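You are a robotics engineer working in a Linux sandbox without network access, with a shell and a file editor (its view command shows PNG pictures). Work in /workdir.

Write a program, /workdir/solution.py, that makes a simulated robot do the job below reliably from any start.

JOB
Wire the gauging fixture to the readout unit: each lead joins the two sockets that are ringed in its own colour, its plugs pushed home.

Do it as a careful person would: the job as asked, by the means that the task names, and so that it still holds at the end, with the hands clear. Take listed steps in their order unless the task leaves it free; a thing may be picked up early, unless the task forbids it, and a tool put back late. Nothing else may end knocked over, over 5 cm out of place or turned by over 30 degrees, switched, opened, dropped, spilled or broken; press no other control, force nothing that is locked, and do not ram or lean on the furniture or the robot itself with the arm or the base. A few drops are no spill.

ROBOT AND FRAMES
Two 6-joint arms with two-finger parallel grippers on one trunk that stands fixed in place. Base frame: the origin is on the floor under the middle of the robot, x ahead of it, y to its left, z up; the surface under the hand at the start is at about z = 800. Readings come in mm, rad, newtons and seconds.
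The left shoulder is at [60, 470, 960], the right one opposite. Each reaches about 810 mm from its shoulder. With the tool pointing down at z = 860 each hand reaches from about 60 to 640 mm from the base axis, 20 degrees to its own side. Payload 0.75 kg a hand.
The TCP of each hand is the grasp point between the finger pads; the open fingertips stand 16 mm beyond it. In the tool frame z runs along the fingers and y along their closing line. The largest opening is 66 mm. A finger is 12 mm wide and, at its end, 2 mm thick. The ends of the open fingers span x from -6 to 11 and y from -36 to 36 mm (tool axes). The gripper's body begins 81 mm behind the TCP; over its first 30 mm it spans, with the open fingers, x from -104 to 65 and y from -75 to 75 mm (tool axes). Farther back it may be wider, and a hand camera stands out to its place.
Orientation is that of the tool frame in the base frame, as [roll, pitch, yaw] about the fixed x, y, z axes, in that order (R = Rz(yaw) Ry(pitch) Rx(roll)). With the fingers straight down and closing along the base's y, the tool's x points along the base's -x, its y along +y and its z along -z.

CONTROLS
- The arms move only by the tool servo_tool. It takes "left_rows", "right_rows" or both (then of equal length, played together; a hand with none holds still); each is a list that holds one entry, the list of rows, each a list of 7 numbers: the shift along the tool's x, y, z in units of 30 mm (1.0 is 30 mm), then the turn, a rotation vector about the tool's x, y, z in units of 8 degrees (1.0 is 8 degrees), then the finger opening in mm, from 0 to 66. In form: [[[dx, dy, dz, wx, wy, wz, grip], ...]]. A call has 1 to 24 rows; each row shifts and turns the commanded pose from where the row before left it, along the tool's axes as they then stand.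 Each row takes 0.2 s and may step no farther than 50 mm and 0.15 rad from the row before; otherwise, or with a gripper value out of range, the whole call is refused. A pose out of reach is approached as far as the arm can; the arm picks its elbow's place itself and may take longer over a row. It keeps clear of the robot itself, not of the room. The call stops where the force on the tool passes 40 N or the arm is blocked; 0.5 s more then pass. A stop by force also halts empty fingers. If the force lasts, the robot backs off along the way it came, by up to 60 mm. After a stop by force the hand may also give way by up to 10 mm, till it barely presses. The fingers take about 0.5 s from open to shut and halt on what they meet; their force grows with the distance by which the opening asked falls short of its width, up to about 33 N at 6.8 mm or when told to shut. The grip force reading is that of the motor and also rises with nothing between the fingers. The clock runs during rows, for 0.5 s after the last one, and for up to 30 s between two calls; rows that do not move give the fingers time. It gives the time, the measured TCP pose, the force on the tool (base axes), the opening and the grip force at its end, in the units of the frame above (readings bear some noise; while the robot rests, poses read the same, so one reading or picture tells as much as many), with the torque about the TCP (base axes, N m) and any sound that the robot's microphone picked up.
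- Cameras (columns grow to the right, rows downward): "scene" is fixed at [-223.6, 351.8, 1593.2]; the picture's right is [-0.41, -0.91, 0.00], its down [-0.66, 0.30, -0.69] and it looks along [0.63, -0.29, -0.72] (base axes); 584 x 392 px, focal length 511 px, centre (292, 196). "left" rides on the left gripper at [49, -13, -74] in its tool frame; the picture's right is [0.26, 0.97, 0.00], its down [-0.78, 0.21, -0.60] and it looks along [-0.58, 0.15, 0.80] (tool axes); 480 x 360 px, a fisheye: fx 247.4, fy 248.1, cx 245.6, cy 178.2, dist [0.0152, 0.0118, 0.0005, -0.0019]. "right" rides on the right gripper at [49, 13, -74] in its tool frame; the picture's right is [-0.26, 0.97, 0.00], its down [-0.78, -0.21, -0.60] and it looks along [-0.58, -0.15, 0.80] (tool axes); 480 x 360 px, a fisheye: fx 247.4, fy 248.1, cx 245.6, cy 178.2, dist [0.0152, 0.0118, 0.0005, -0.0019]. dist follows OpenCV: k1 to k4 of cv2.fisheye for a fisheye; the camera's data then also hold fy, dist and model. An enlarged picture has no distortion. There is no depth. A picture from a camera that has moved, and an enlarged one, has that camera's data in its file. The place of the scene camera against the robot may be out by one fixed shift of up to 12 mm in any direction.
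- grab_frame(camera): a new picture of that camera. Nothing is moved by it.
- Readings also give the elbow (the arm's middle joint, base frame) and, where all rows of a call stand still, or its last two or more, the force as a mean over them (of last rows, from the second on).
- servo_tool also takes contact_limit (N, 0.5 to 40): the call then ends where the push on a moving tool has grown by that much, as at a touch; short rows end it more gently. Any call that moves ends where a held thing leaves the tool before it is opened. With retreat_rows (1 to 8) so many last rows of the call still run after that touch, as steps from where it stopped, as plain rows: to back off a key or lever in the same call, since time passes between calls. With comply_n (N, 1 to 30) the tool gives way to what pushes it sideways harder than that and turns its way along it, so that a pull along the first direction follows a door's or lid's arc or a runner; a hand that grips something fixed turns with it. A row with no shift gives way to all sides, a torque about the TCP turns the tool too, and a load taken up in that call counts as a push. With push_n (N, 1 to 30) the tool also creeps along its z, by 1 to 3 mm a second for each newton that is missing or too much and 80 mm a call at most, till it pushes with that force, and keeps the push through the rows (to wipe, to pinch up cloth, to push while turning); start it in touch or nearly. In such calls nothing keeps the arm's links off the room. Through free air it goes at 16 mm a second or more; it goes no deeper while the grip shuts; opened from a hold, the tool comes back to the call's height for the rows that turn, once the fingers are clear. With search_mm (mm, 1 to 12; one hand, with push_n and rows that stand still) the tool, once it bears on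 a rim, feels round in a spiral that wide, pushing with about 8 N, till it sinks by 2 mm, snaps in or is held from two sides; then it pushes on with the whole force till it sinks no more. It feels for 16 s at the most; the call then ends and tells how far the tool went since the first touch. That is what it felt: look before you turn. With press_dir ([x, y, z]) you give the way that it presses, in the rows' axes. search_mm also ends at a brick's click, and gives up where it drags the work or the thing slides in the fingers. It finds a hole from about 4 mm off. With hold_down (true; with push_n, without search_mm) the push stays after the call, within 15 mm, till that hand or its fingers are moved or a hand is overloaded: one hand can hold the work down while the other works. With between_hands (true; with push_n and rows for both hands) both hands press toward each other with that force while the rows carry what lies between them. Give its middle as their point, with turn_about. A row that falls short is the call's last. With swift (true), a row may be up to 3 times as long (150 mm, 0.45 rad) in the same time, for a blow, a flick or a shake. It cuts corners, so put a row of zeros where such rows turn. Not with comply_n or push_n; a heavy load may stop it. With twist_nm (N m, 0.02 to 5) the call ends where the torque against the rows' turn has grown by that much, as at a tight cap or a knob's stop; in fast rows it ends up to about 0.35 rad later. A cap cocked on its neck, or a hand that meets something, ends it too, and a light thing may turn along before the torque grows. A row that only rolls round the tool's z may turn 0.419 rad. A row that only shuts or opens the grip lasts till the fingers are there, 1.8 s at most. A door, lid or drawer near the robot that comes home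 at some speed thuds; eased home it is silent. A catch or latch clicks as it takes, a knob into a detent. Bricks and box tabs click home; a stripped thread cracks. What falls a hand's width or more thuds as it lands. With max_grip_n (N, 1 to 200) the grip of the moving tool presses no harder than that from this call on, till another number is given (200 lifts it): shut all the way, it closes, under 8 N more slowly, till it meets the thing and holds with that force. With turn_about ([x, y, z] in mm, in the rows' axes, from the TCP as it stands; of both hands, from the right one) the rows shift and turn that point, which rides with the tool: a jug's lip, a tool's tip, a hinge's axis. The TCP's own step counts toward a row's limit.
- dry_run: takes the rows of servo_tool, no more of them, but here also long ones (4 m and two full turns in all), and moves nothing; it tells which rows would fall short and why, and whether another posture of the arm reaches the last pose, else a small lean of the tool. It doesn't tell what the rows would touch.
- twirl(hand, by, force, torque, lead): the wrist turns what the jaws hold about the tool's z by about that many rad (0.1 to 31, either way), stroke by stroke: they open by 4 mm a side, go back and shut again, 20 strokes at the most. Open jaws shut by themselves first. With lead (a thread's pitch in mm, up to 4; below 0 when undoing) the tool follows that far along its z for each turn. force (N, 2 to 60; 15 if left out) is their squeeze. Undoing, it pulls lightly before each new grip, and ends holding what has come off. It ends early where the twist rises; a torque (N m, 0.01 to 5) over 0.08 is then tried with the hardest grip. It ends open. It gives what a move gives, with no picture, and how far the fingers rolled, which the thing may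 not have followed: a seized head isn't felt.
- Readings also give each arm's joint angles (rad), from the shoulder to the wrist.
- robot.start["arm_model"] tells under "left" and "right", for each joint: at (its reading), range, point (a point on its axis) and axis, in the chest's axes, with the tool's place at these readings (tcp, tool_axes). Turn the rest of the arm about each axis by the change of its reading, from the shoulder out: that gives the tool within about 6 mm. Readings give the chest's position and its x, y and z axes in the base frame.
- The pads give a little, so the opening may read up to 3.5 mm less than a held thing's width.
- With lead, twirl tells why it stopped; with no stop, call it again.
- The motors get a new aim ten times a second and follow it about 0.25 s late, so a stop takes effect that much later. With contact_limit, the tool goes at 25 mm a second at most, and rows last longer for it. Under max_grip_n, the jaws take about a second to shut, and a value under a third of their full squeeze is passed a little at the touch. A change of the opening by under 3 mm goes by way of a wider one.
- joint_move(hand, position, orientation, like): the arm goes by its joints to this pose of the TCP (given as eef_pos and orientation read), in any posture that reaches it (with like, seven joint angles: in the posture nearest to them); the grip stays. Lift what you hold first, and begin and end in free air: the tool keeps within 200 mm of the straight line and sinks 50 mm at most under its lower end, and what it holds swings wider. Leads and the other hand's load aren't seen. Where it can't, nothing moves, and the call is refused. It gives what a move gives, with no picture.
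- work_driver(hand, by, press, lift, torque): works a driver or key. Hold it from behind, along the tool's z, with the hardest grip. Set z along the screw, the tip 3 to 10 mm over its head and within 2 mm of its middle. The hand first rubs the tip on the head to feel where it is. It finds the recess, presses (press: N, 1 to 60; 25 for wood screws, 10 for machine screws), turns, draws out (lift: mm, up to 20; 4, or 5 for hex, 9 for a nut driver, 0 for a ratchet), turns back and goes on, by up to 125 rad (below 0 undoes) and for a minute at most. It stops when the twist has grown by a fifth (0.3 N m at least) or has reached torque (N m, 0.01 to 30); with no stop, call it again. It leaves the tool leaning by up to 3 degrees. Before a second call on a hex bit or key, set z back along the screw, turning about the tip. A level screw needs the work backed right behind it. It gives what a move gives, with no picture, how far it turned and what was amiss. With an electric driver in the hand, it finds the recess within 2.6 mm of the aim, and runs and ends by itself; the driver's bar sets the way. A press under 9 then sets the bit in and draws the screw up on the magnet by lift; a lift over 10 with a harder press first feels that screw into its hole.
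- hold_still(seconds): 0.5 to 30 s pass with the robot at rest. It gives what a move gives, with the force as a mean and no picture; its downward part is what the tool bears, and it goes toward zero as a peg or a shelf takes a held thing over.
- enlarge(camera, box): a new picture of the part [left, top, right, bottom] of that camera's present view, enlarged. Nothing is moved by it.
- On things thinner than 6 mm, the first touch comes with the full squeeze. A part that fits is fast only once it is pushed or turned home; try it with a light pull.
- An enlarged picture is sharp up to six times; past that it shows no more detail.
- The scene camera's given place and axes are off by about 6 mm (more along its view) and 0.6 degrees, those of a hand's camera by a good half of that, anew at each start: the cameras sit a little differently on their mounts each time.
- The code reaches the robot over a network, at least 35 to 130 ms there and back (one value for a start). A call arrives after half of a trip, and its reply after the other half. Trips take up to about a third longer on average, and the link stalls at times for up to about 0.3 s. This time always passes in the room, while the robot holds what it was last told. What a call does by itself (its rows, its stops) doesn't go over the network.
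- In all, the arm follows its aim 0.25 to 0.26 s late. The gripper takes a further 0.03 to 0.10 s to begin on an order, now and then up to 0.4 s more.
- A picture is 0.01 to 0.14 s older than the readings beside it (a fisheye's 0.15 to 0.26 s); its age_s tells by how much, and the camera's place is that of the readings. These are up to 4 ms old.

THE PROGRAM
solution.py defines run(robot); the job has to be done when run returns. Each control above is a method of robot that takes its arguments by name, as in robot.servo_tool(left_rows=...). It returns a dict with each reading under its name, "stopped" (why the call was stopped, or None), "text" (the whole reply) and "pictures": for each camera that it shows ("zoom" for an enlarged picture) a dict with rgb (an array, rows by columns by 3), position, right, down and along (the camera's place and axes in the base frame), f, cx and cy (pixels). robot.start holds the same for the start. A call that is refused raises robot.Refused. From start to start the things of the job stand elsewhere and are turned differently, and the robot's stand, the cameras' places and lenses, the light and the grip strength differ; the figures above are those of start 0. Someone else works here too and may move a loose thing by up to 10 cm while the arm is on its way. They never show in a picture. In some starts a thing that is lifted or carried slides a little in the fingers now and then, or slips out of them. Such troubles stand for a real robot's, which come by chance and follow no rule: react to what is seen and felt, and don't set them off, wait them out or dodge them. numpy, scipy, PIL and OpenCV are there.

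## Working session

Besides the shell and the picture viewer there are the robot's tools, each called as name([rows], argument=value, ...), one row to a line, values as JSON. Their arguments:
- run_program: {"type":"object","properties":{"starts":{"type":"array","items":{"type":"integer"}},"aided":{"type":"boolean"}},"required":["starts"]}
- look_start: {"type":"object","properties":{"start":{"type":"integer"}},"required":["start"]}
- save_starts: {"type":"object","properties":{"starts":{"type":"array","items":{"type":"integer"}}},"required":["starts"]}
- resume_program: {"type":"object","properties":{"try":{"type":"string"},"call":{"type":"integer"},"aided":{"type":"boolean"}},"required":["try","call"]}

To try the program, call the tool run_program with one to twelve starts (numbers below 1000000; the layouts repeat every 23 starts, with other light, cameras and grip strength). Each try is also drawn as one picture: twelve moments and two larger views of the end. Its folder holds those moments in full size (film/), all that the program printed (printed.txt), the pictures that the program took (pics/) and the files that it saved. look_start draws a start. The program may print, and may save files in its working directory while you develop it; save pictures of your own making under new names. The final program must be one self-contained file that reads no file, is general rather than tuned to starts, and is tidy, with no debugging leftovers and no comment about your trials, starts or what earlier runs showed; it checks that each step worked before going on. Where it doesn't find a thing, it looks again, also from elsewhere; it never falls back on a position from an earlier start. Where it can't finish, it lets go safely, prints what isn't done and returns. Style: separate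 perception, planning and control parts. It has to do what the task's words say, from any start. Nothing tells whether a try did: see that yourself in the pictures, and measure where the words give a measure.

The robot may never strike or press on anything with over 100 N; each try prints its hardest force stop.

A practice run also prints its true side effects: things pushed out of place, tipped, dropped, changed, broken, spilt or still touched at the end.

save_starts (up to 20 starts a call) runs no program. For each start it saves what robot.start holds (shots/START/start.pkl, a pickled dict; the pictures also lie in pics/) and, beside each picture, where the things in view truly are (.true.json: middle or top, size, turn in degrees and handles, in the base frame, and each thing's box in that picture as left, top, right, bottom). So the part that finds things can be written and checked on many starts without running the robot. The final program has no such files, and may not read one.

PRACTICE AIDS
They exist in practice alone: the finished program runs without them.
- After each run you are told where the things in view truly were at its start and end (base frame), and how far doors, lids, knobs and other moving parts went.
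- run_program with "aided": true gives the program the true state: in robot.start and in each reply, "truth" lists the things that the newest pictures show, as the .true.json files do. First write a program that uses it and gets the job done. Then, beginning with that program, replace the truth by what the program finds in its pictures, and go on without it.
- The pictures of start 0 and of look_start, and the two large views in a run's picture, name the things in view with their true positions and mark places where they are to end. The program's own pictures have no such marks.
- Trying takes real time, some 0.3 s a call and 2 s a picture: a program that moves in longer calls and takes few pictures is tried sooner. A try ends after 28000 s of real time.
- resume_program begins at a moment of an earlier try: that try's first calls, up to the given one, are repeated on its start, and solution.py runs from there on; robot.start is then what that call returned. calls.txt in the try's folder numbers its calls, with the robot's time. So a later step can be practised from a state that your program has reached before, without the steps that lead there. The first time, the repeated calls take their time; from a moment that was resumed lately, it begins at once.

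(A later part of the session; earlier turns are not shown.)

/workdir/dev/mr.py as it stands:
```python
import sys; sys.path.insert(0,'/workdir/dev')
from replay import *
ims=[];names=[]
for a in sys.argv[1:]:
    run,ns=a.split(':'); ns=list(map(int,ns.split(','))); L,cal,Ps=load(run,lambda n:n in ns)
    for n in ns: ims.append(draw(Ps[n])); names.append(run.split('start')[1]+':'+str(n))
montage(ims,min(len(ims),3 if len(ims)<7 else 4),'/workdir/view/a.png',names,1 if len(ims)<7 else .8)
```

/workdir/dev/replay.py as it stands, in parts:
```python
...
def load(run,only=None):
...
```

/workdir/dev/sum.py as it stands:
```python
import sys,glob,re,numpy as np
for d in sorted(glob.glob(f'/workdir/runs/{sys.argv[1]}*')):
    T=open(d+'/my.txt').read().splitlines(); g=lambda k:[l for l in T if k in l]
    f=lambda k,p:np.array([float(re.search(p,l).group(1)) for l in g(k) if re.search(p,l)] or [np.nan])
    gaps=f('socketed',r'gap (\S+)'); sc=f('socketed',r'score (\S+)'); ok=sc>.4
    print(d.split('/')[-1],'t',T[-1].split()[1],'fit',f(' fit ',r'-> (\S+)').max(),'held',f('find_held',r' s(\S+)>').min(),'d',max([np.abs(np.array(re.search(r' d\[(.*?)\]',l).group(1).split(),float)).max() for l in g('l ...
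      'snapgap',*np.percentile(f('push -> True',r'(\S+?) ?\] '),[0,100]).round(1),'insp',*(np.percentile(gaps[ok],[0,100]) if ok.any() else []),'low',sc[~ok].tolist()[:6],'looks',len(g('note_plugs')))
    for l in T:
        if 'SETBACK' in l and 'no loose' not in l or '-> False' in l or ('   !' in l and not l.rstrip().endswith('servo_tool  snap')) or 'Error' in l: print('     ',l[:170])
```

```bash
cd /workdir; python dev/sum.py 018 | cut -c1-200; cut -c1-210 runs/018_start4/my.txt | grep -v 'settle\|socketed\| fit ' | sed -n 1,150p
```

```text
018_start11 t 407.2 fit 0.3 held 0.94 d 4.4 snapgap -1.8 -0.3 insp 0.0 0.9 low [] looks 11
      109 214.8 push -> False [-2.9  0.1  7.1]  w11.6
018_start12 t 390.6 fit 0.4 held 0.82 d 1.5 snapgap -1.7 1.3 insp -0.3 0.6 low [] looks 13
018_start3 t 394.5 fit 0.24 held 0.82 d 0.8 snapgap 0.6 1.5 insp -0.2 0.7 low [] looks 11
018_start4 t 1303.7 fit 0.24 held 0.86 d 0.5 snapgap -0.5 0.3 insp 0.0 1.2 low [0.21, 0.13, 0.2, 0.13, 0.11, 0.21] looks 100
      149 337.9 enter -> False [ 3.3  2.  28.7]  w11.6
      153 343.8    ! servo_tool stopped in row 4 (left hand): the force on the tool passed its limit at 40 N (the readings are from after the stop); the commanded pose is now t
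      153 343.8 enter -> False [ -9.5 -10.4  21.6]  w11.6
      156 346.3 line_up SETBACK the plug cannot go in as it is held
      202 472.5 line_up SETBACK the plug cannot go in as it is held
      243 552.6 push -> False [-1.8  1.6  1.1]  w11.7
      361 819.0 pinch SETBACK the fingers closed to 0.0 mm, which is not a cable
      361 819.0 haul_in SETBACK the fingers closed to 0.0 mm, which is not a cable
      461 1125.7 pinch SETBACK the fingers closed to 0.0 mm, which is not a cable
      461 1125.7 haul_in SETBACK the fingers closed to 0.0 mm, which is not a cable
          if self.reply['t']>CAP: raise RuntimeError('practice cap')
      RuntimeError: practice cap
018_start7 t 472.9 fit 0.21 held 0.84 d 1.6 snapgap -2.2 1.0 insp 0.3 0.8 low [] looks 10
018_start8 t 440.7 fit 0.26 held 0.92 d 0.8 snapgap -1.2 -0.1 insp -0.2 1.0 low [] looks 15
 26  60.4 learn -> 8 
 26  60.4 survey fixture -> None <fixture [524.5 245.6 867. ] -0.011>[ 0.  -0.1  0.4  2.4 -0.3  0.2  2.5  1.6  2.8 -0.1  0.1  0.2  1.  -1.2 -0.5 -0.   0.2 -0. ]799.97
 46 104.2 learn -> 8 
 46 104.2 survey readout -> None <readout [504.7 -31.4 830. ] -0.025>[-0.1  0.3 -0.4 -4.9  0.  -4.9  1.5 -0.9 -3.6  0.  -0.1 -0.1  1.3 -0.4  0.2  0.2  0.2 -0.7]800.38
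 49 113.7 note_plugs -> [<b [ 427.4 -174.8  807.2] h-95 p1 s0.87> <g [ 366.4 -151.4  806.9] h-92 p1 s0.82>] 
 52 121.7 note_plugs -> [<g [ 365.3 -150.3  806.7] h-94 p-0 s0.72> <b [ 427.1 -173.8  806.8] h-95 p-0 s0.69> <y [ 370.  -226.   806.5] h-104 p-2 s0.59>] 
 55 129.7 note_plugs -> [<y [ 369.5 -227.4  806.3] h-103 p-0 s0.95>] 
 55 129.7 close_in <y [ 370.  -226.   806.5] h-104 p-2 s0.59> readout 21.00 -> [<y [ 369.5 -227.4  806.3] h-103 p-0 s0.95> <G r o21 lean30 roll-0>] 
 59 135.6 take -> <y [16.8 -1.2 20.3] h-0 p30 s0.95> 11.6
 59 135.6 pick readout yellow 21.00 -> [ <y [16.8 -1.2 20.3] h-0 p30 s0.95>] 
 62 142.6 find_held_plug -> <y [17.4  0.3 19.3] h1 p29 s0.98> 
 62 142.6 line_up -> <I <y [17.4  0.3 19.3] h1 p29 s0.98> d[0. 0. 0.] side[-0.01, -0.26, 0.97]> 
 65 147.2 enter -> True [-0.6  1.2  5.8]  w11.6
 66 149.3    ! servo_tool  snap
 66 149.3 push -> True [-0.7  1.2 -0.4] snap w11.6
 67 150.5 withstands_pull -> True [-0.8  1.  -0.1] snap w11.6
 69 153.1 connect readout yellow -> None 
 72 160.0 note_plugs -> [<b [ 427.4 -175.   807.1] h-95 p1 s0.98>] 
 72 160.0 close_in <b [ 427.1 -173.8  806.8] h-95 p-0 s0.69> readout 21.00 -> [<b [ 427.4 -175.   807.1] h-95 p1 s0.98> <G r o21 lean22 roll0>] 
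 76 165.5 take -> <b [18.3 -0.6 17.9] h0 p21 s0.98> 11.6
 76 165.5 pick readout blue 21.00 -> [ <b [18.3 -0.6 17.9] h0 p21 s0.98>] 
 78 170.1 find_held_plug -> <b [18.1  0.2 18.1] h1 p22 s1.00> 
 78 170.1 line_up -> <I <b [18.1  0.2 18.1] h1 p22 s1.00> d[-0.  -0.5 -0.2] side[0.0, 0.0, 1.0]> 
 80 173.9 enter -> True [-1.2  1.6  6.3]  w11.6
 81 175.9    ! servo_tool  snap
 81 175.9 push -> True [-1.2  1.6  0.3] snap w11.6
 82 177.1 withstands_pull -> True [-1.3  1.4  0.2] snap w11.6
 84 179.9 connect readout blue -> None 
 86 184.1 note_plugs -> [<g [ 366.3 -151.5  807.2] h-92 p1 s0.79>] 
 89 192.3 note_plugs -> [<g [ 365.5 -150.   806.6] h-94 p-1 s0.75>] 
 92 200.2 note_plugs -> [] 
 95 208.8 note_plugs -> [<g [ 365.5 -150.2  806.9] h-94 p0 s0.72>] 
 98 217.2 note_plugs -> [] 
101 225.3 note_plugs -> [<g [ 366.  -151.1  807.2] h-91 p1 s0.83>] 
104 235.5 note_plugs -> [] 
107 242.6 note_plugs -> [] 
110 253.9 note_plugs -> [<b [414.  345.2 806.7] h87 p-1 s0.61> <y [380.5 292.9 806.7] h114 p-1 s0.59> <g [356.9 376.4 806.9] h101 p0 s0.49>] 
112 256.8 note_plugs -> [<y [381.1 293.2 806.6] h113 p-1 s0.69> <b [414.6 346.  806.6] h85 p-1 s0.62> <r [475.5 446.2 806.7] h77 p-1 s0.61> <g [359.6 377.4 806.7] h92 p-1 s0.59>] 
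114 259.8 note_plugs -> [<b [415.6 346.4 807.3] h82 p1 s0.93> <y [381.2 293.7 806.6] h111 p0 s0.78> <r [475.4 447.5 807. ] h78 p0 s0.64>] 
116 264.0 note_plugs -> [<b [413.1 345.2 806.9] h92 p0 s0.54>] 
118 268.5 note_plugs -> [<g [360.8 378.5 806.8] h88 p-0 s0.90> <r [475.2 448.2 807.2] h79 p0 s0.74>] 
120 271.6 note_plugs -> [<r [476.1 447.  806.8] h78 p-0 s0.64>] 
122 274.8 note_plugs -> [<b [416.  346.7 807.3] h82 p1 s0.90> <g [359.5 378.2 807. ] h92 p1 s0.69> <r [476.2 447.7 806.8] h78 p0 s0.59>] 
122 274.8 pick readout red 21.00 -> None 
126 283.5 pinch <G l o21 lean6 roll0> -> None 1.6 [333.8 155.1 800.5]
132 298.5 note_plugs -> [<r [432.3 202.5 807.3] h-17 p0 s0.95> <y [466.2 294.9 806.5] h75 p-1 s0.80> <r [475.3 441.6 806.9] h144 p0 s0.69> <g [360. 378. 807.] h91 p0 s0.61> <b [416.  346.2 807. ] h88 p0 s0.61>]
132 298.5 haul_in readout red -> None 
136 314.4 note_plugs -> [<r [431.8 202.  806.8] h-17 p0 s0.95>] 
136 314.4 close_in <r [432.3 202.5 807.3] h-17 p0 s0.95> readout 21.00 -> [<r [431.8 202.  806.8] h-17 p0 s0.95> <G l o21 lean22 roll0>] 
140 320.0 take -> <r [19.4 -0.6 18.8] h-0 p22 s0.95> 11.6
140 320.0 pick readout red 21.00 -> [ <r [19.4 -0.6 18.8] h-0 p22 s0.95>] 
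142 324.8 find_held_plug -> <r [18.7  0.2 18.9] h0 p24 s1.00> 
142 324.8 line_up -> <I <r [18.7  0.2 18.9] h0 p24 s1.00> d[0. 0. 0.] side[0.01, 0.26, 0.97]> 
149 337.9 enter -> False [ 3.3  2.  28.7]  w11.6
152 342.2 find_held_plug -> <r [18.5  0.1 17.3] h-0 p20 s0.94> 
152 342.2 line_up -> <I <r [18.5  0.1 17.3] h-0 p20 s0.94> d[0. 0. 0.] side[0.01, 0.26, 0.97]> 
153 343.8    ! servo_tool stopped in row 4 (left hand): the force on the tool passed its limit at 40 N (the readings are from after the stop); the commanded pose is now the measured one 
153 343.8 enter -> False [ -9.5 -10.4  21.6]  w11.6
156 346.3 find_held_plug -> <r [18.1  0.2 10.2] h1 p1 s0.89> 
156 346.3 line_up SETBACK the plug cannot go in as it is held
160 359.6 put_down -> None 
166 374.1 note_plugs -> [<r [432.6 -47.3 806.8] h-136 p-3 s0.91>] 
166 374.1 close_in <r [441.4 -66.  816.4] h-89 p1 s0.95> readout 17.00 -> None 
166 374.1 close_in <r [432.6 -47.3 806.8] h-136 p-3 s0.91> readout 17.00 -> None 
168 377.0 note_plugs -> [<g [ 366.2 -151.6  807.1] h-92 p1 s0.92> <r [432.8 -47.5 806.7] h-135 p-1 s0.74>] 
168 377.0 close_in <r [432.8 -47.5 806.7] h-135 p-1 s0.74> readout 17.00 -> None 
171 385.8 note_plugs -> [<r [432.4 -46.7 807.2] h-136 p1 s0.82> <g [ 365.4 -150.1  806.5] h-94 p-1 s0.70>] 
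171 385.8 close_in <r [432.4 -46.7 807.2] h-136 p1 s0.82> readout 17.00 -> None 
174 394.4 note_plugs -> [] 
177 403.4 note_plugs -> [<g [ 366.7 -149.9  806.7] h-91 p-0 s0.67> <r [432.1 -46.  807. ] h-138 p0 s0.66>] 
177 403.4 close_in <r [432.1 -46.  807. ] h-138 p0 s0.66> readout 17.00 -> None 
180 412.5 note_plugs -> [] 
183 420.6 note_plugs -> [<g [ 366.  -150.9  807.2] h-90 p1 s0.83>] 
186 431.1 note_plugs -> [] 
189 438.4 note_plugs -> [] 
192 450.0 note_plugs -> [<r [436.2 287.7 806.4] h80 p-2 s0.70> <y [460.7 288.5 806.6] h67 p-1 s0.62> <b [416.7 344.7 806.6] h87 p-1 s0.59> <g [360.3 377.5 807.1] h89 p1 s0.51>] 
195 460.1 note_plugs -> [<r [436.9 288.1 806.4] h78 p-1 s0.85> <y [461.  288.9 806.5] h65 p0 s0.79>] 
195 460.1 close_in <r [436.2 287.7 806.4] h80 p-2 s0.70> readout 17.00 -> [<r [436.9 288.1 806.4] h78 p-1 s0.85> <G l o16 lean30 roll0>] 
199 465.6 take -> <r [18.2  0.5 21.5] h-0 p31 s0.85> 11.6
199 465.6 pick readout red 17.00 -> [ <r [18.2  0.5 21.5] h-0 p31 s0.85>] 
202 472.5 find_held_plug -> <r [22.1  0.4 15.6] h1 p10 s0.98> 
202 472.5 line_up SETBACK the plug cannot go in as it is held
205 484.8 put_down -> None 
211 498.5 note_plugs -> [<r [ 393.8 -135.2  807. ] h-132 p0 s0.97> <g [ 366.9 -151.6  806.4] h-93 p-0 s0.90> <r [445.4 -88.3 807.1] h-159 p-1 s0.81>] 
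213 502.9 note_plugs -> [<g [ 366.5 -151.5  806.4] h-93 p0 s0.97>] 
214 502.9 note_plugs -> [<r [ 393.  -135.   807.6] h-133 p1 s0.89> <r [445.2 -88.3 806.7] h-159 p-1 s0.81> <g [ 366.6 -151.5  806.7] h-92 p1 s0.72>] 
214 502.9 close_in <r [ 392.4 -129.5  809.1] h-91 p0 s0.85> readout 25.00 -> [<r [ 393.  -135.   807.6] h-133 p1 s0.89> <G r o25 lean14 roll0>] 
218 509.7 take -> <r [18.9  0.7 15.2] h-0 p13 s0.89> 11.6
218 509.7 pick readout red 25.00 -> [ <r [18.9  0.7 15.2] h-0 p13 s0.89>] 
221 516.4 find_held_plug -> <r [18.5 -0.1 16. ] h-0 p14 s0.91> 
221 516.4 line_up -> <I <r [18.5 -0.1 16. ] h-0 p14 s0.91> d[0. 0. 0.] side[0.0, 0.0, 1.0]> 
223 520.3 enter -> True [-0.5  0.9  5.8]  w11.6
224 522.3    ! servo_tool  snap
224 522.3 push -> True [-1.1  0.7 -0.5] snap w11.6
225 523.5 withstands_pull -> True [-1.   0.6 -0.3] snap w11.6
227 526.0 connect readout red -> None 
229 530.7 note_plugs -> [<g [ 366.7 -151.5  806.3] h-93 p-0 s0.92>] 
229 530.7 close_in <g [ 366.6 -151.5  806.7] h-92 p1 s0.72> readout 21.00 -> [<g [ 366.7 -151.5  806.3] h-93 p-0 s0.92> <G r o21 lean30 roll-0>] 
233 535.9 take -> <g [18.8  1.3 21.9] h0 p30 s0.92> 11.6
233 535.9 pick readout green 21.00 -> [ <g [18.8  1.3 21.9] h0 p30 s0.92>] 
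235 541.2 find_held_plug -> <g [19.1  0.2 20.9] h1 p29 s0.96> 
235 541.2 line_up -> <I <g [19.1  0.2 20.9] h1 p29 s0.96> d[-0.  -0.5 -0.4] side[0.0, 0.0, 1.0]> 
239 546.5 enter -> True [-1.1  1.9  6.4]  w11.6
243 552.6 push -> False [-1.8  1.6  1.1]  w11.7
246 557.4 find_held_plug -> <g [18.  -0.1 21. ] h-1 p31 s0.94> 
246 557.4 line_up -> <I <g [18.  -0.1 21. ] h-1 p31 s0.94> d[-0.  -0.3 -0.2] side[0.0, 0.0, 1.0]> 
248 560.8 enter -> True [-1.   1.2  7. ]  w11.6
249 562.6    ! servo_tool  snap
249 562.6 push -> True [-1.1  1.2 -0.2] snap w11.6
250 563.8 withstands_pull -> True [-1.   1.1  0. ] snap w11.6
252 566.4 connect readout green -> None 
256 579.7 note_plugs -> [<b [417.5 345.7 806.5] h85 p-1 s0.85> <g [361.9 359.6 806.8] h87 p0 s0.56>] 
256 579.7 close_in <b [416.7 344.7 806.6] h87 p-1 s0.59> fixture 21.00 -> [<b [417.5 345.7 806.5] h85 p-1 s0.85> <G l o21 lean30 roll0>] 
260 585.4 take -> <b [16.9 -0.1 20.6] h-0 p31 s0.85> 11.6
260 585.4 pick fixture blue 21.00 -> [ <b [16.9 -0.1 20.6] h-0 p31 s0.85>] 
262 590.1 find_held_plug -> <b [18.9  0.1 21.4] h0 p30 s0.86> 
262 590.1 line_up -> <I <b [18.9  0.1 21.4] h0 p30 s0.86> d[ 0.5 -0.3  0. ] side[-0.4, 0.92, 0.0]> 
268 599.3 enter -> True [-0.8  2.   4.4]  w11.6
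269 601.3    ! servo_tool  snap
269 601.3 push -> True [-0.5  1.7 -0.3] snap w11.6
270 602.5 withstands_pull -> True [-0.8  1.7 -0.2] snap w11.6
272 605.1 connect fixture blue -> None 
275 611.6 note_plugs -> [<g [361.8 359.7 806.6] h86 p-1 s0.82>] 
275 611.6 close_in <g [361.9 359.6 806.8] h87 p0 s0.56> fixture 21.00 -> [<g [361.8 359.7 806.6] h86 p-1 s0.82> <G l o21 lean30 roll-0>] 
279 617.1 take -> <g [18.4  1.1 21. ] h0 p31 s0.82> 11.6
279 617.1 pick fixture green 21.00 -> [ <g [18.4  1.1 21. ] h0 p31 s0.82>] 
282 623.5 find_held_plug -> <g [19.7  0.3 21.5] h1 p28 s0.96> 
282 623.5 line_up -> <I <g [19.7  0.3 21.5] h1 p28 s0.96> d[ 0.5 -0.3  0. ] side[-0.4, 0.92, 0.0]> 
288 632.5 enter -> True [-0.3  1.2  4.3]  w11.6
289 634.6    ! servo_tool  snap
289 634.6 push -> True [-0.4  1.  -0.4] snap w11.6
290 635.8 withstands_pull -> True [-0.5  1.  -0.3] snap w11.6
292 639.0 connect fixture green -> None 
295 646.7 note_plugs -> [] 
296 646.7 note_plugs -> [] 
296 646.7 close_in <y [381.2 293.7 806.6] h111 p0 s0.78> fixture 21.00 -> None 
298 651.7 note_plugs -> [<y [460.4 290.3 806.2] h66 p-0 s0.74>] 
298 651.7 close_in <y [461.  288.9 806.5] h65 p0 s0.79> fixture 21.00 -> [<y [460.4 290.3 806.2] h66 p-0 s0.74> <G l o21 lean30 roll0>] 
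302 657.3 take -> <y [17.1 -0.1 21.1] h0 p31 s0.74> 11.6
302 657.3 pick fixture yellow 21.00 -> [ <y [17.1 -0.1 21.1] h0 p31 s0.74>] 
305 664.4 find_held_plug -> <y [18.5  0.1 21.2] h0 p29 s1.00> 
305 664.4 line_up -> <I <y [18.5  0.1 21.2] h0 p29 s1.00> d[ 0.3 -0.   0. ] side[-0.4, 0.92, 0.0]> 
310 670.4 enter -> True [-0.5  1.2  6.5]  w11.6
311 673.0    ! servo_tool  snap
311 673.0 push -> True [-0.2  1.5 -0.3] snap w11.6
312 674.2 withstands_pull -> True [-0.4  1.5 -0.2] snap w11.6
314 676.9 connect fixture yellow -> None 
317 683.9 note_plugs -> [] 
318 683.9 note_plugs -> [] 
318 683.9 close_in <r [475.3 441.6 806.9] h144 p0 s0.69> fixture 21.00 -> None 
```

View /workdir/runs/018_start4/film.png

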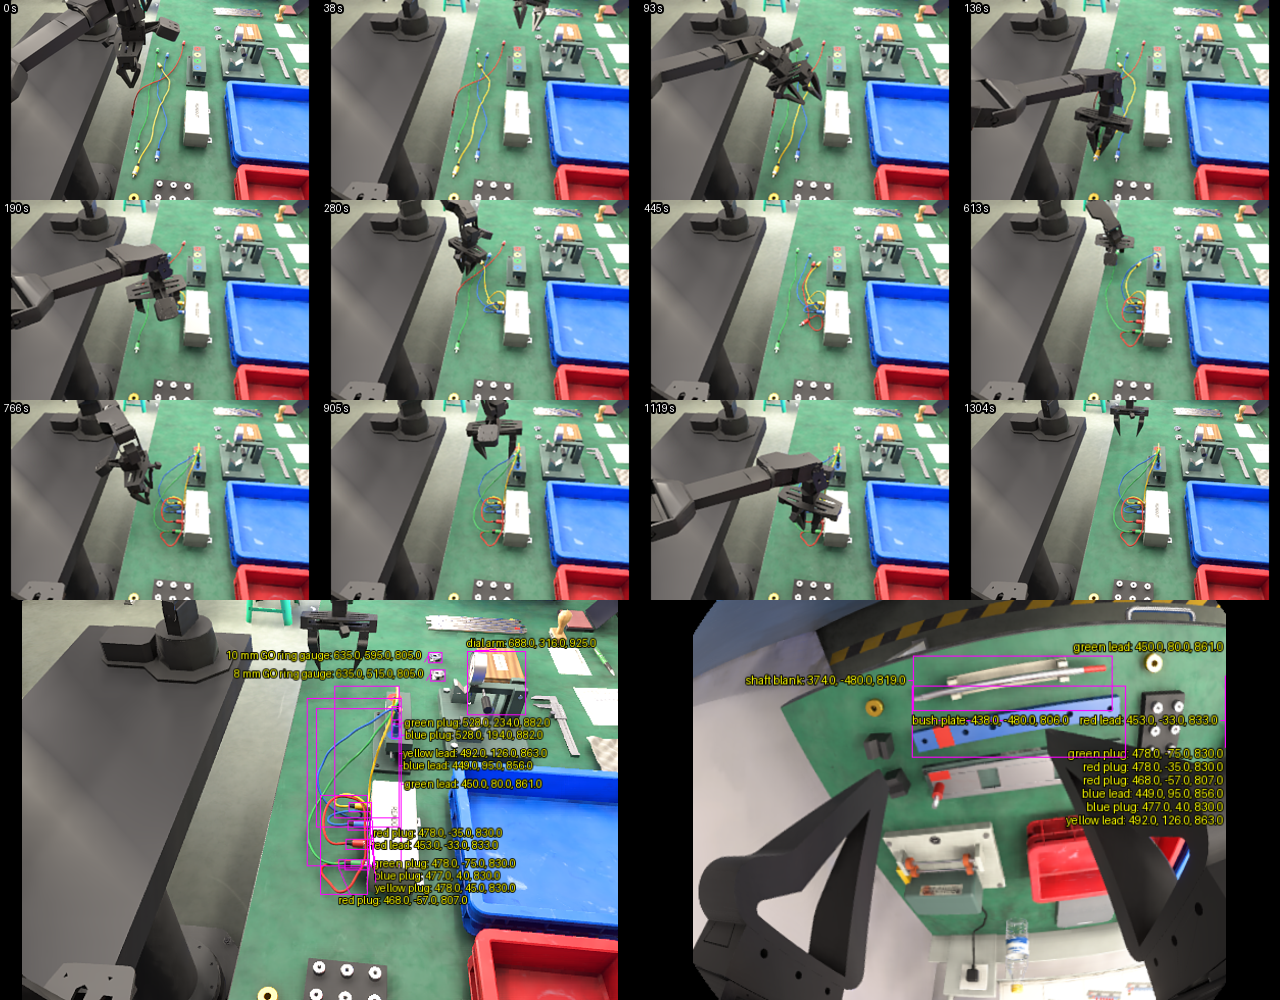

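```bash
cd /workdir; cat > /tmp/a.py <<'E'
import sys; sys.path.insert(0,'/workdir/dev')
from replay import *
L,cal,Ps=load('018_start4',lambda n:False)
np.set_printoptions(precision=2,suppress=True)
for n,name,kw,r in L:
    if 140<=n<=160 and name in('servo_tool','joint_move'):
        print(n,name,r['t'],np.array(r['left_eef_pos']),np.array(r['left_force']),np.array(r['left_joint angles']),r['stopped'], len(kw.get('left_rows',[[]])[0]))
        if n in(143,144,149,153): print('    ',r['text'][:400])
E
OMP_NUM_THREADS=1 python /tmp/a.py; OMP_NUM_THREADS=1 python dev/mr.py 018_start4:132,136,142,152,156,166
```

```text
140 servo_tool 320.0 [388.1 217.4 862.7] [ 4.1 -4.4 -2.9] [ 0.74  0.2   0.    2.08 -0.34  0.53 -2.46] None 4
141 servo_tool 324.8 [444.5 -46.6 841.4] [ 1.1 -1.   2.3] [ 0.99  0.9   0.    0.94 -0.27  0.89 -2.02] None 21
143 servo_tool 326.4 [455.4 -54.7 837. ] [-15.4  15.1   1.9] [ 0.99  0.97  0.    0.83 -0.26  0.93 -2.05] None 4
     t: 326.4
left_eef_pos: [455.4, -54.7, 837.0]
left_orientation: [2.89, -0.414, 0.047]
left_force: [-15.4, 15.1, 1.9]
left_mean force: [-15.11, 14.64, 1.55]
left_ft_torque: [-0.02, -0.04, 0.07]
left_width: 11.6
left_grasp_force: 33.6
left_joint angles: [0.988, 0.967, 0.0, 0.829, -0.264, 0.927, -2.046]
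left_elbow: [213.8, 235.0, 1080.9]
right_eef_pos: [332.1, -498.4, 1087.9]
right_orientation: [3.133
144 servo_tool 327.4 [455.2 -55.7 836.7] [-13.5   8.    2.3] [ 0.99  0.97  0.    0.83 -0.29  0.92 -2.04] None 2
     t: 327.4
left_eef_pos: [455.2, -55.7, 836.7]
left_orientation: [2.899, -0.431, 0.035]
left_force: [-13.5, 8.0, 2.3]
left_ft_torque: [0.21, 0.35, 0.18]
left_width: 11.6
left_grasp_force: 32.9
left_joint angles: [0.995, 0.97, 0.0, 0.829, -0.286, 0.923, -2.042]
left_elbow: [213.0, 234.1, 1081.0]
right_eef_pos: [332.1, -498.4, 1087.9]
right_orientation: [3.133, 0.046, 3.033]
right_force: [0.5, -0.6, 0
145 servo_tool 328.4 [455.1 -57.3 836.8] [-19.3  15.9   1.4] [ 0.99  0.97  0.    0.82 -0.27  0.92 -2.04] None 2
146 servo_tool 331.2 [455.9 -58.4 835.7] [-28.2  15.3   2.1] [ 0.99  0.98  0.    0.81 -0.27  0.93 -2.05] None 11
147 servo_tool 332.2 [455.5 -56.4 836.3] [ -2.7 -20.8  -5.5] [ 0.99  0.96  0.    0.85 -0.27  0.89 -2.06] None 2
148 servo_tool 335.1 [455.7 -50.4 841.5] [-25.   13.3  -0.5] [ 0.98  0.93  0.    0.9  -0.27  0.88 -2.06] None 11
149 servo_tool 337.9 [455.8 -47.3 843.7] [-20.3   5.6   2.6] [ 0.98  0.92  0.    0.91 -0.27  0.88 -2.06] None 11
     t: 337.9
left_eef_pos: [455.8, -47.3, 843.7]
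left_orientation: [2.883, -0.429, 0.031]
left_force: [-20.3, 5.6, 2.6]
left_ft_torque: [0.37, 0.11, 0.01]
left_width: 11.6
left_grasp_force: 33.4
left_joint angles: [0.981, 0.916, 0.0, 0.913, -0.272, 0.876, -2.058]
left_elbow: [211.7, 242.0, 1096.0]
right_eef_pos: [332.1, -498.4, 1088.0]
right_orientation: [3.133, 0.046, 3.033]
right_force: [0.2, -0.9, 
150 servo_tool 340.7 [455.5 -43.3 845.2] [  5.8 -13.3  -3.1] [ 0.98  0.89  0.    0.96 -0.3   0.85 -2.02] None 11
151 servo_tool 342.2 [456.4 -39.5 838.1] [-3.8  0.8  2.5] [ 0.98  0.9   0.    0.96 -0.33  0.85 -1.97] None 4
153 servo_tool 343.8 [465.1 -39.5 829.5] [-1.9  3.9  2.1] [ 0.95  1.01  0.    0.74 -0.18  1.03 -2.12] stopped in row 4 (left hand): the force on the tool passed its limit at 40 N (the readings are from after the stop); the commanded pose is now the measured one 4
     t: 343.8
left_eef_pos: [465.1, -39.5, 829.5]
left_orientation: [2.931, -0.33, 0.049]
left_force: [-1.9, 3.9, 2.1]
left_mean force: [-25.42, 25.02, 2.32]
left_ft_torque: [-0.17, -0.02, 0.0]
left_width: 11.6
left_grasp_force: 32.9
left_joint angles: [0.946, 1.011, 0.0, 0.745, -0.178, 1.033, -2.119]
left_elbow: [227.0, 237.9, 1069.0]
right_eef_pos: [332.1, -498.5, 1088.0]
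right_orientation: [3.133, 0
154 servo_tool 345.1 [456.1 -38.8 829.8] [  8.6 -10.9  -2.7] [ 0.96  0.97  0.    0.83 -0.2   0.98 -2.09] None 3
155 servo_tool 346.3 [442.6 -46.5 837.8] [  8.6 -12.2  -3.3] [ 0.99  0.91  0.    0.92 -0.22  0.91 -2.06] None 3
157 servo_tool 352.0 [433.7 -46.1 908.9] [-9.3 12.1 -1.8] [0.94 0.9  0.   0.68 0.02 1.23 0.27] None 24
158 servo_tool 357.2 [422.2 -48.4 858.9] [ 0.8 -1.8  2.5] [0.9  0.94 0.   0.76 0.22 1.15 2.38] None 23
159 joint_move 358.1 [441.8 -35.  862.7] [-9.8 10.1  0.1] [0.86 0.95 0.   0.75 0.22 1.17 2.37] None 0
160 servo_tool 359.6 [444.2 -35.7 824.2] [-0.2  0.7  2.4] [0.86 0.98 0.   0.81 0.23 1.05 2.33] None 5
```

View /workdir/view/a.png

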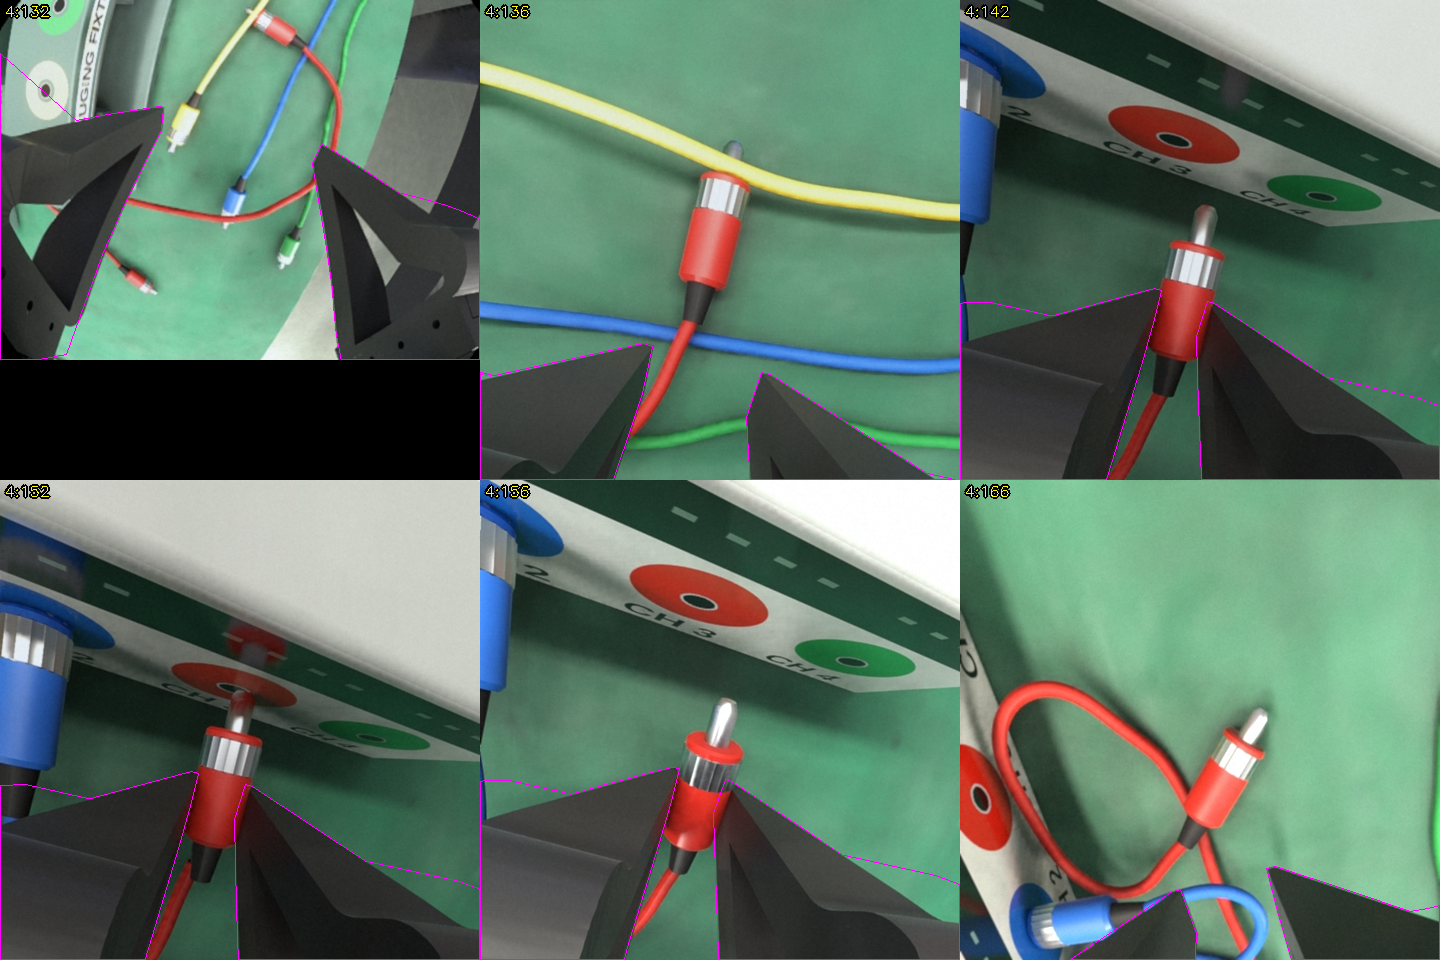

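```bash
cd /workdir; cat > solution.py <<'E'
def run(robot):
    robot.grab_frame(camera="scene")
    robot.enlarge(camera="scene", box=[180,20,480,300])
    robot.grab_frame(camera="left")
    robot.grab_frame(camera="right")
E
head -5 runs/018_start4/calls.txt; grep -n '^ *14[0-9]' runs/018_start4/calls.txt | cut -c1-100
```

```text
1 0.8 s joint_move
2 1.6 s joint_move
3 6.0 s servo_tool
4 11.4 s servo_tool
5 14.8 s servo_tool
140:140 320.0 s servo_tool
141:141 324.8 s servo_tool
142:142 324.9 s enlarge
143:143 326.4 s servo_tool
144:144 327.4 s servo_tool
145:145 328.4 s servo_tool
146:146 331.2 s servo_tool
147:147 332.2 s servo_tool
148:148 335.1 s servo_tool
149:149 337.9 s servo_tool
```

resume_program(try="018_start4", call=146, aided=true)

```text
start 4: the program ran to its end; ended at 332 s after 4 calls; force stops 0; side effects: red lead b is still touched; picture: runs/019_start4/film.png
truly, at the start (base frame, mm): green lead middle [363.0, 123.0, 802.0]; green plug middle [362.0, 372.0, 806.0], turned -1.0 degrees; green plug middle [356.0, -125.0, 806.0], turned 179.0 degrees; red lead middle [398.0, 226.0, 797.0]; red plug middle [474.0, 444.0, 807.0], turned -8.0 degrees; red plug middle [296.0, 93.0, 701.0], turned 136.0 degrees; blue lead middle [409.0, 97.0, 802.0]; blue plug middle [408.0, 342.0, 806.0], turned -6.0 degrees; blue plug middle [419.0, -147.0, 806.0], turned 177.0 degrees; yellow lead middle [403.0, 37.0, 805.0]; yellow plug middle [383.0, 269.0, 807.0], turned 15.0 degrees; yellow plug middle [364.0, -202.0, 806.0], turned 170.0 degrees; drill bush middle [434.0, -240.0, 815.0], turned -90.0 degrees; drill bush middle [470.0, -240.0, 815.0], turned -90.0 degrees; thumb nut middle [373.0, -280.0, 807.0], turned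 -90.0 degrees; drill bush middle [434.0, -276.0, 815.0], turned -90.0 degrees
truly, at the end (base frame, mm): green lead middle [364.0, 123.0, 802.0]; green plug middle [362.0, 372.0, 806.0], turned -1.0 degrees; green plug middle [356.0, -125.0, 806.0], turned 179.0 degrees; red lead middle [420.0, 141.0, 811.0]; red plug middle [469.0, 377.0, 807.0], turned -16.0 degrees; red plug middle [469.0, -57.0, 825.0], turned -91.0 degrees; blue lead middle [418.0, 123.0, 810.0]; blue plug middle [419.0, 341.0, 807.0], turned 175.0 degrees; blue plug middle [477.0, 5.0, 830.0], turned -87.0 degrees; yellow lead middle [447.0, 106.0, 820.0]; yellow plug middle [458.0, 286.0, 807.0], turned 156.0 degrees; yellow plug middle [478.0, 45.0, 830.0], turned -91.0 degrees; drill bush middle [470.0, -240.0, 815.0], turned -90.0 degrees; drill bush middle [434.0, -240.0, 815.0], turned -90.0 degrees; drill bush middle [506.0, -240.0, 815.0], turned -90.0 degrees; drill bush middle [470.0, -276.0, 815.0], turned -90.0 degrees
truly, parts that move: dial arm turns from 0 (shut) to 100 (open) degrees: -0 at the start, -0 to -0 on the way, -0 at the end; right bench drawer slides from 0 (shut) to 340 (open) mm: 0 at the start, 0 to 0 on the way, 0 at the end
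```

```bash
cd /workdir; ls runs/019_start4/pics runs/019_start4/film; python - <<'E'
import cv2,glob,numpy as np
fs=sorted(glob.glob('/workdir/runs/019_start4/pics/*.png'))[-4:]
ims=[cv2.resize(i,(int(i.shape[1]*600/i.shape[0]),600)) for i in map(cv2.imread,fs)]
W=max(ims[0].shape[1]+ims[1].shape[1],ims[2].shape[1]+ims[3].shape[1]); o=np.zeros((1200,W,3),np.uint8)
for k,i in enumerate(ims):
    x=0 if k%2==0 else ims[k-1].shape[1]; o[600*(k//2):600*(k//2+1),x:x+i.shape[1]]=i
cv2.imwrite('/workdir/view/a.png',o); print(fs)
E
```

```text
runs/019_start4/film:
00_0s.png
01_18s.png
02_46s.png
03_68s.png
04_87s.png
05_113s.png
06_136s.png
07_170s.png
08_207s.png
09_249s.png
10_311s.png
11_332s.png

runs/019_start4/pics:
183_scene.json
183_scene.png
184_zoom.json
184_zoom.png
185_left.json
185_left.png
186_right.json
186_right.png
['/workdir/runs/019_start4/pics/183_scene.png', '/workdir/runs/019_start4/pics/184_zoom.png', '/workdir/runs/019_start4/pics/185_left.png', '/workdir/runs/019_start4/pics/186_right.png']
```

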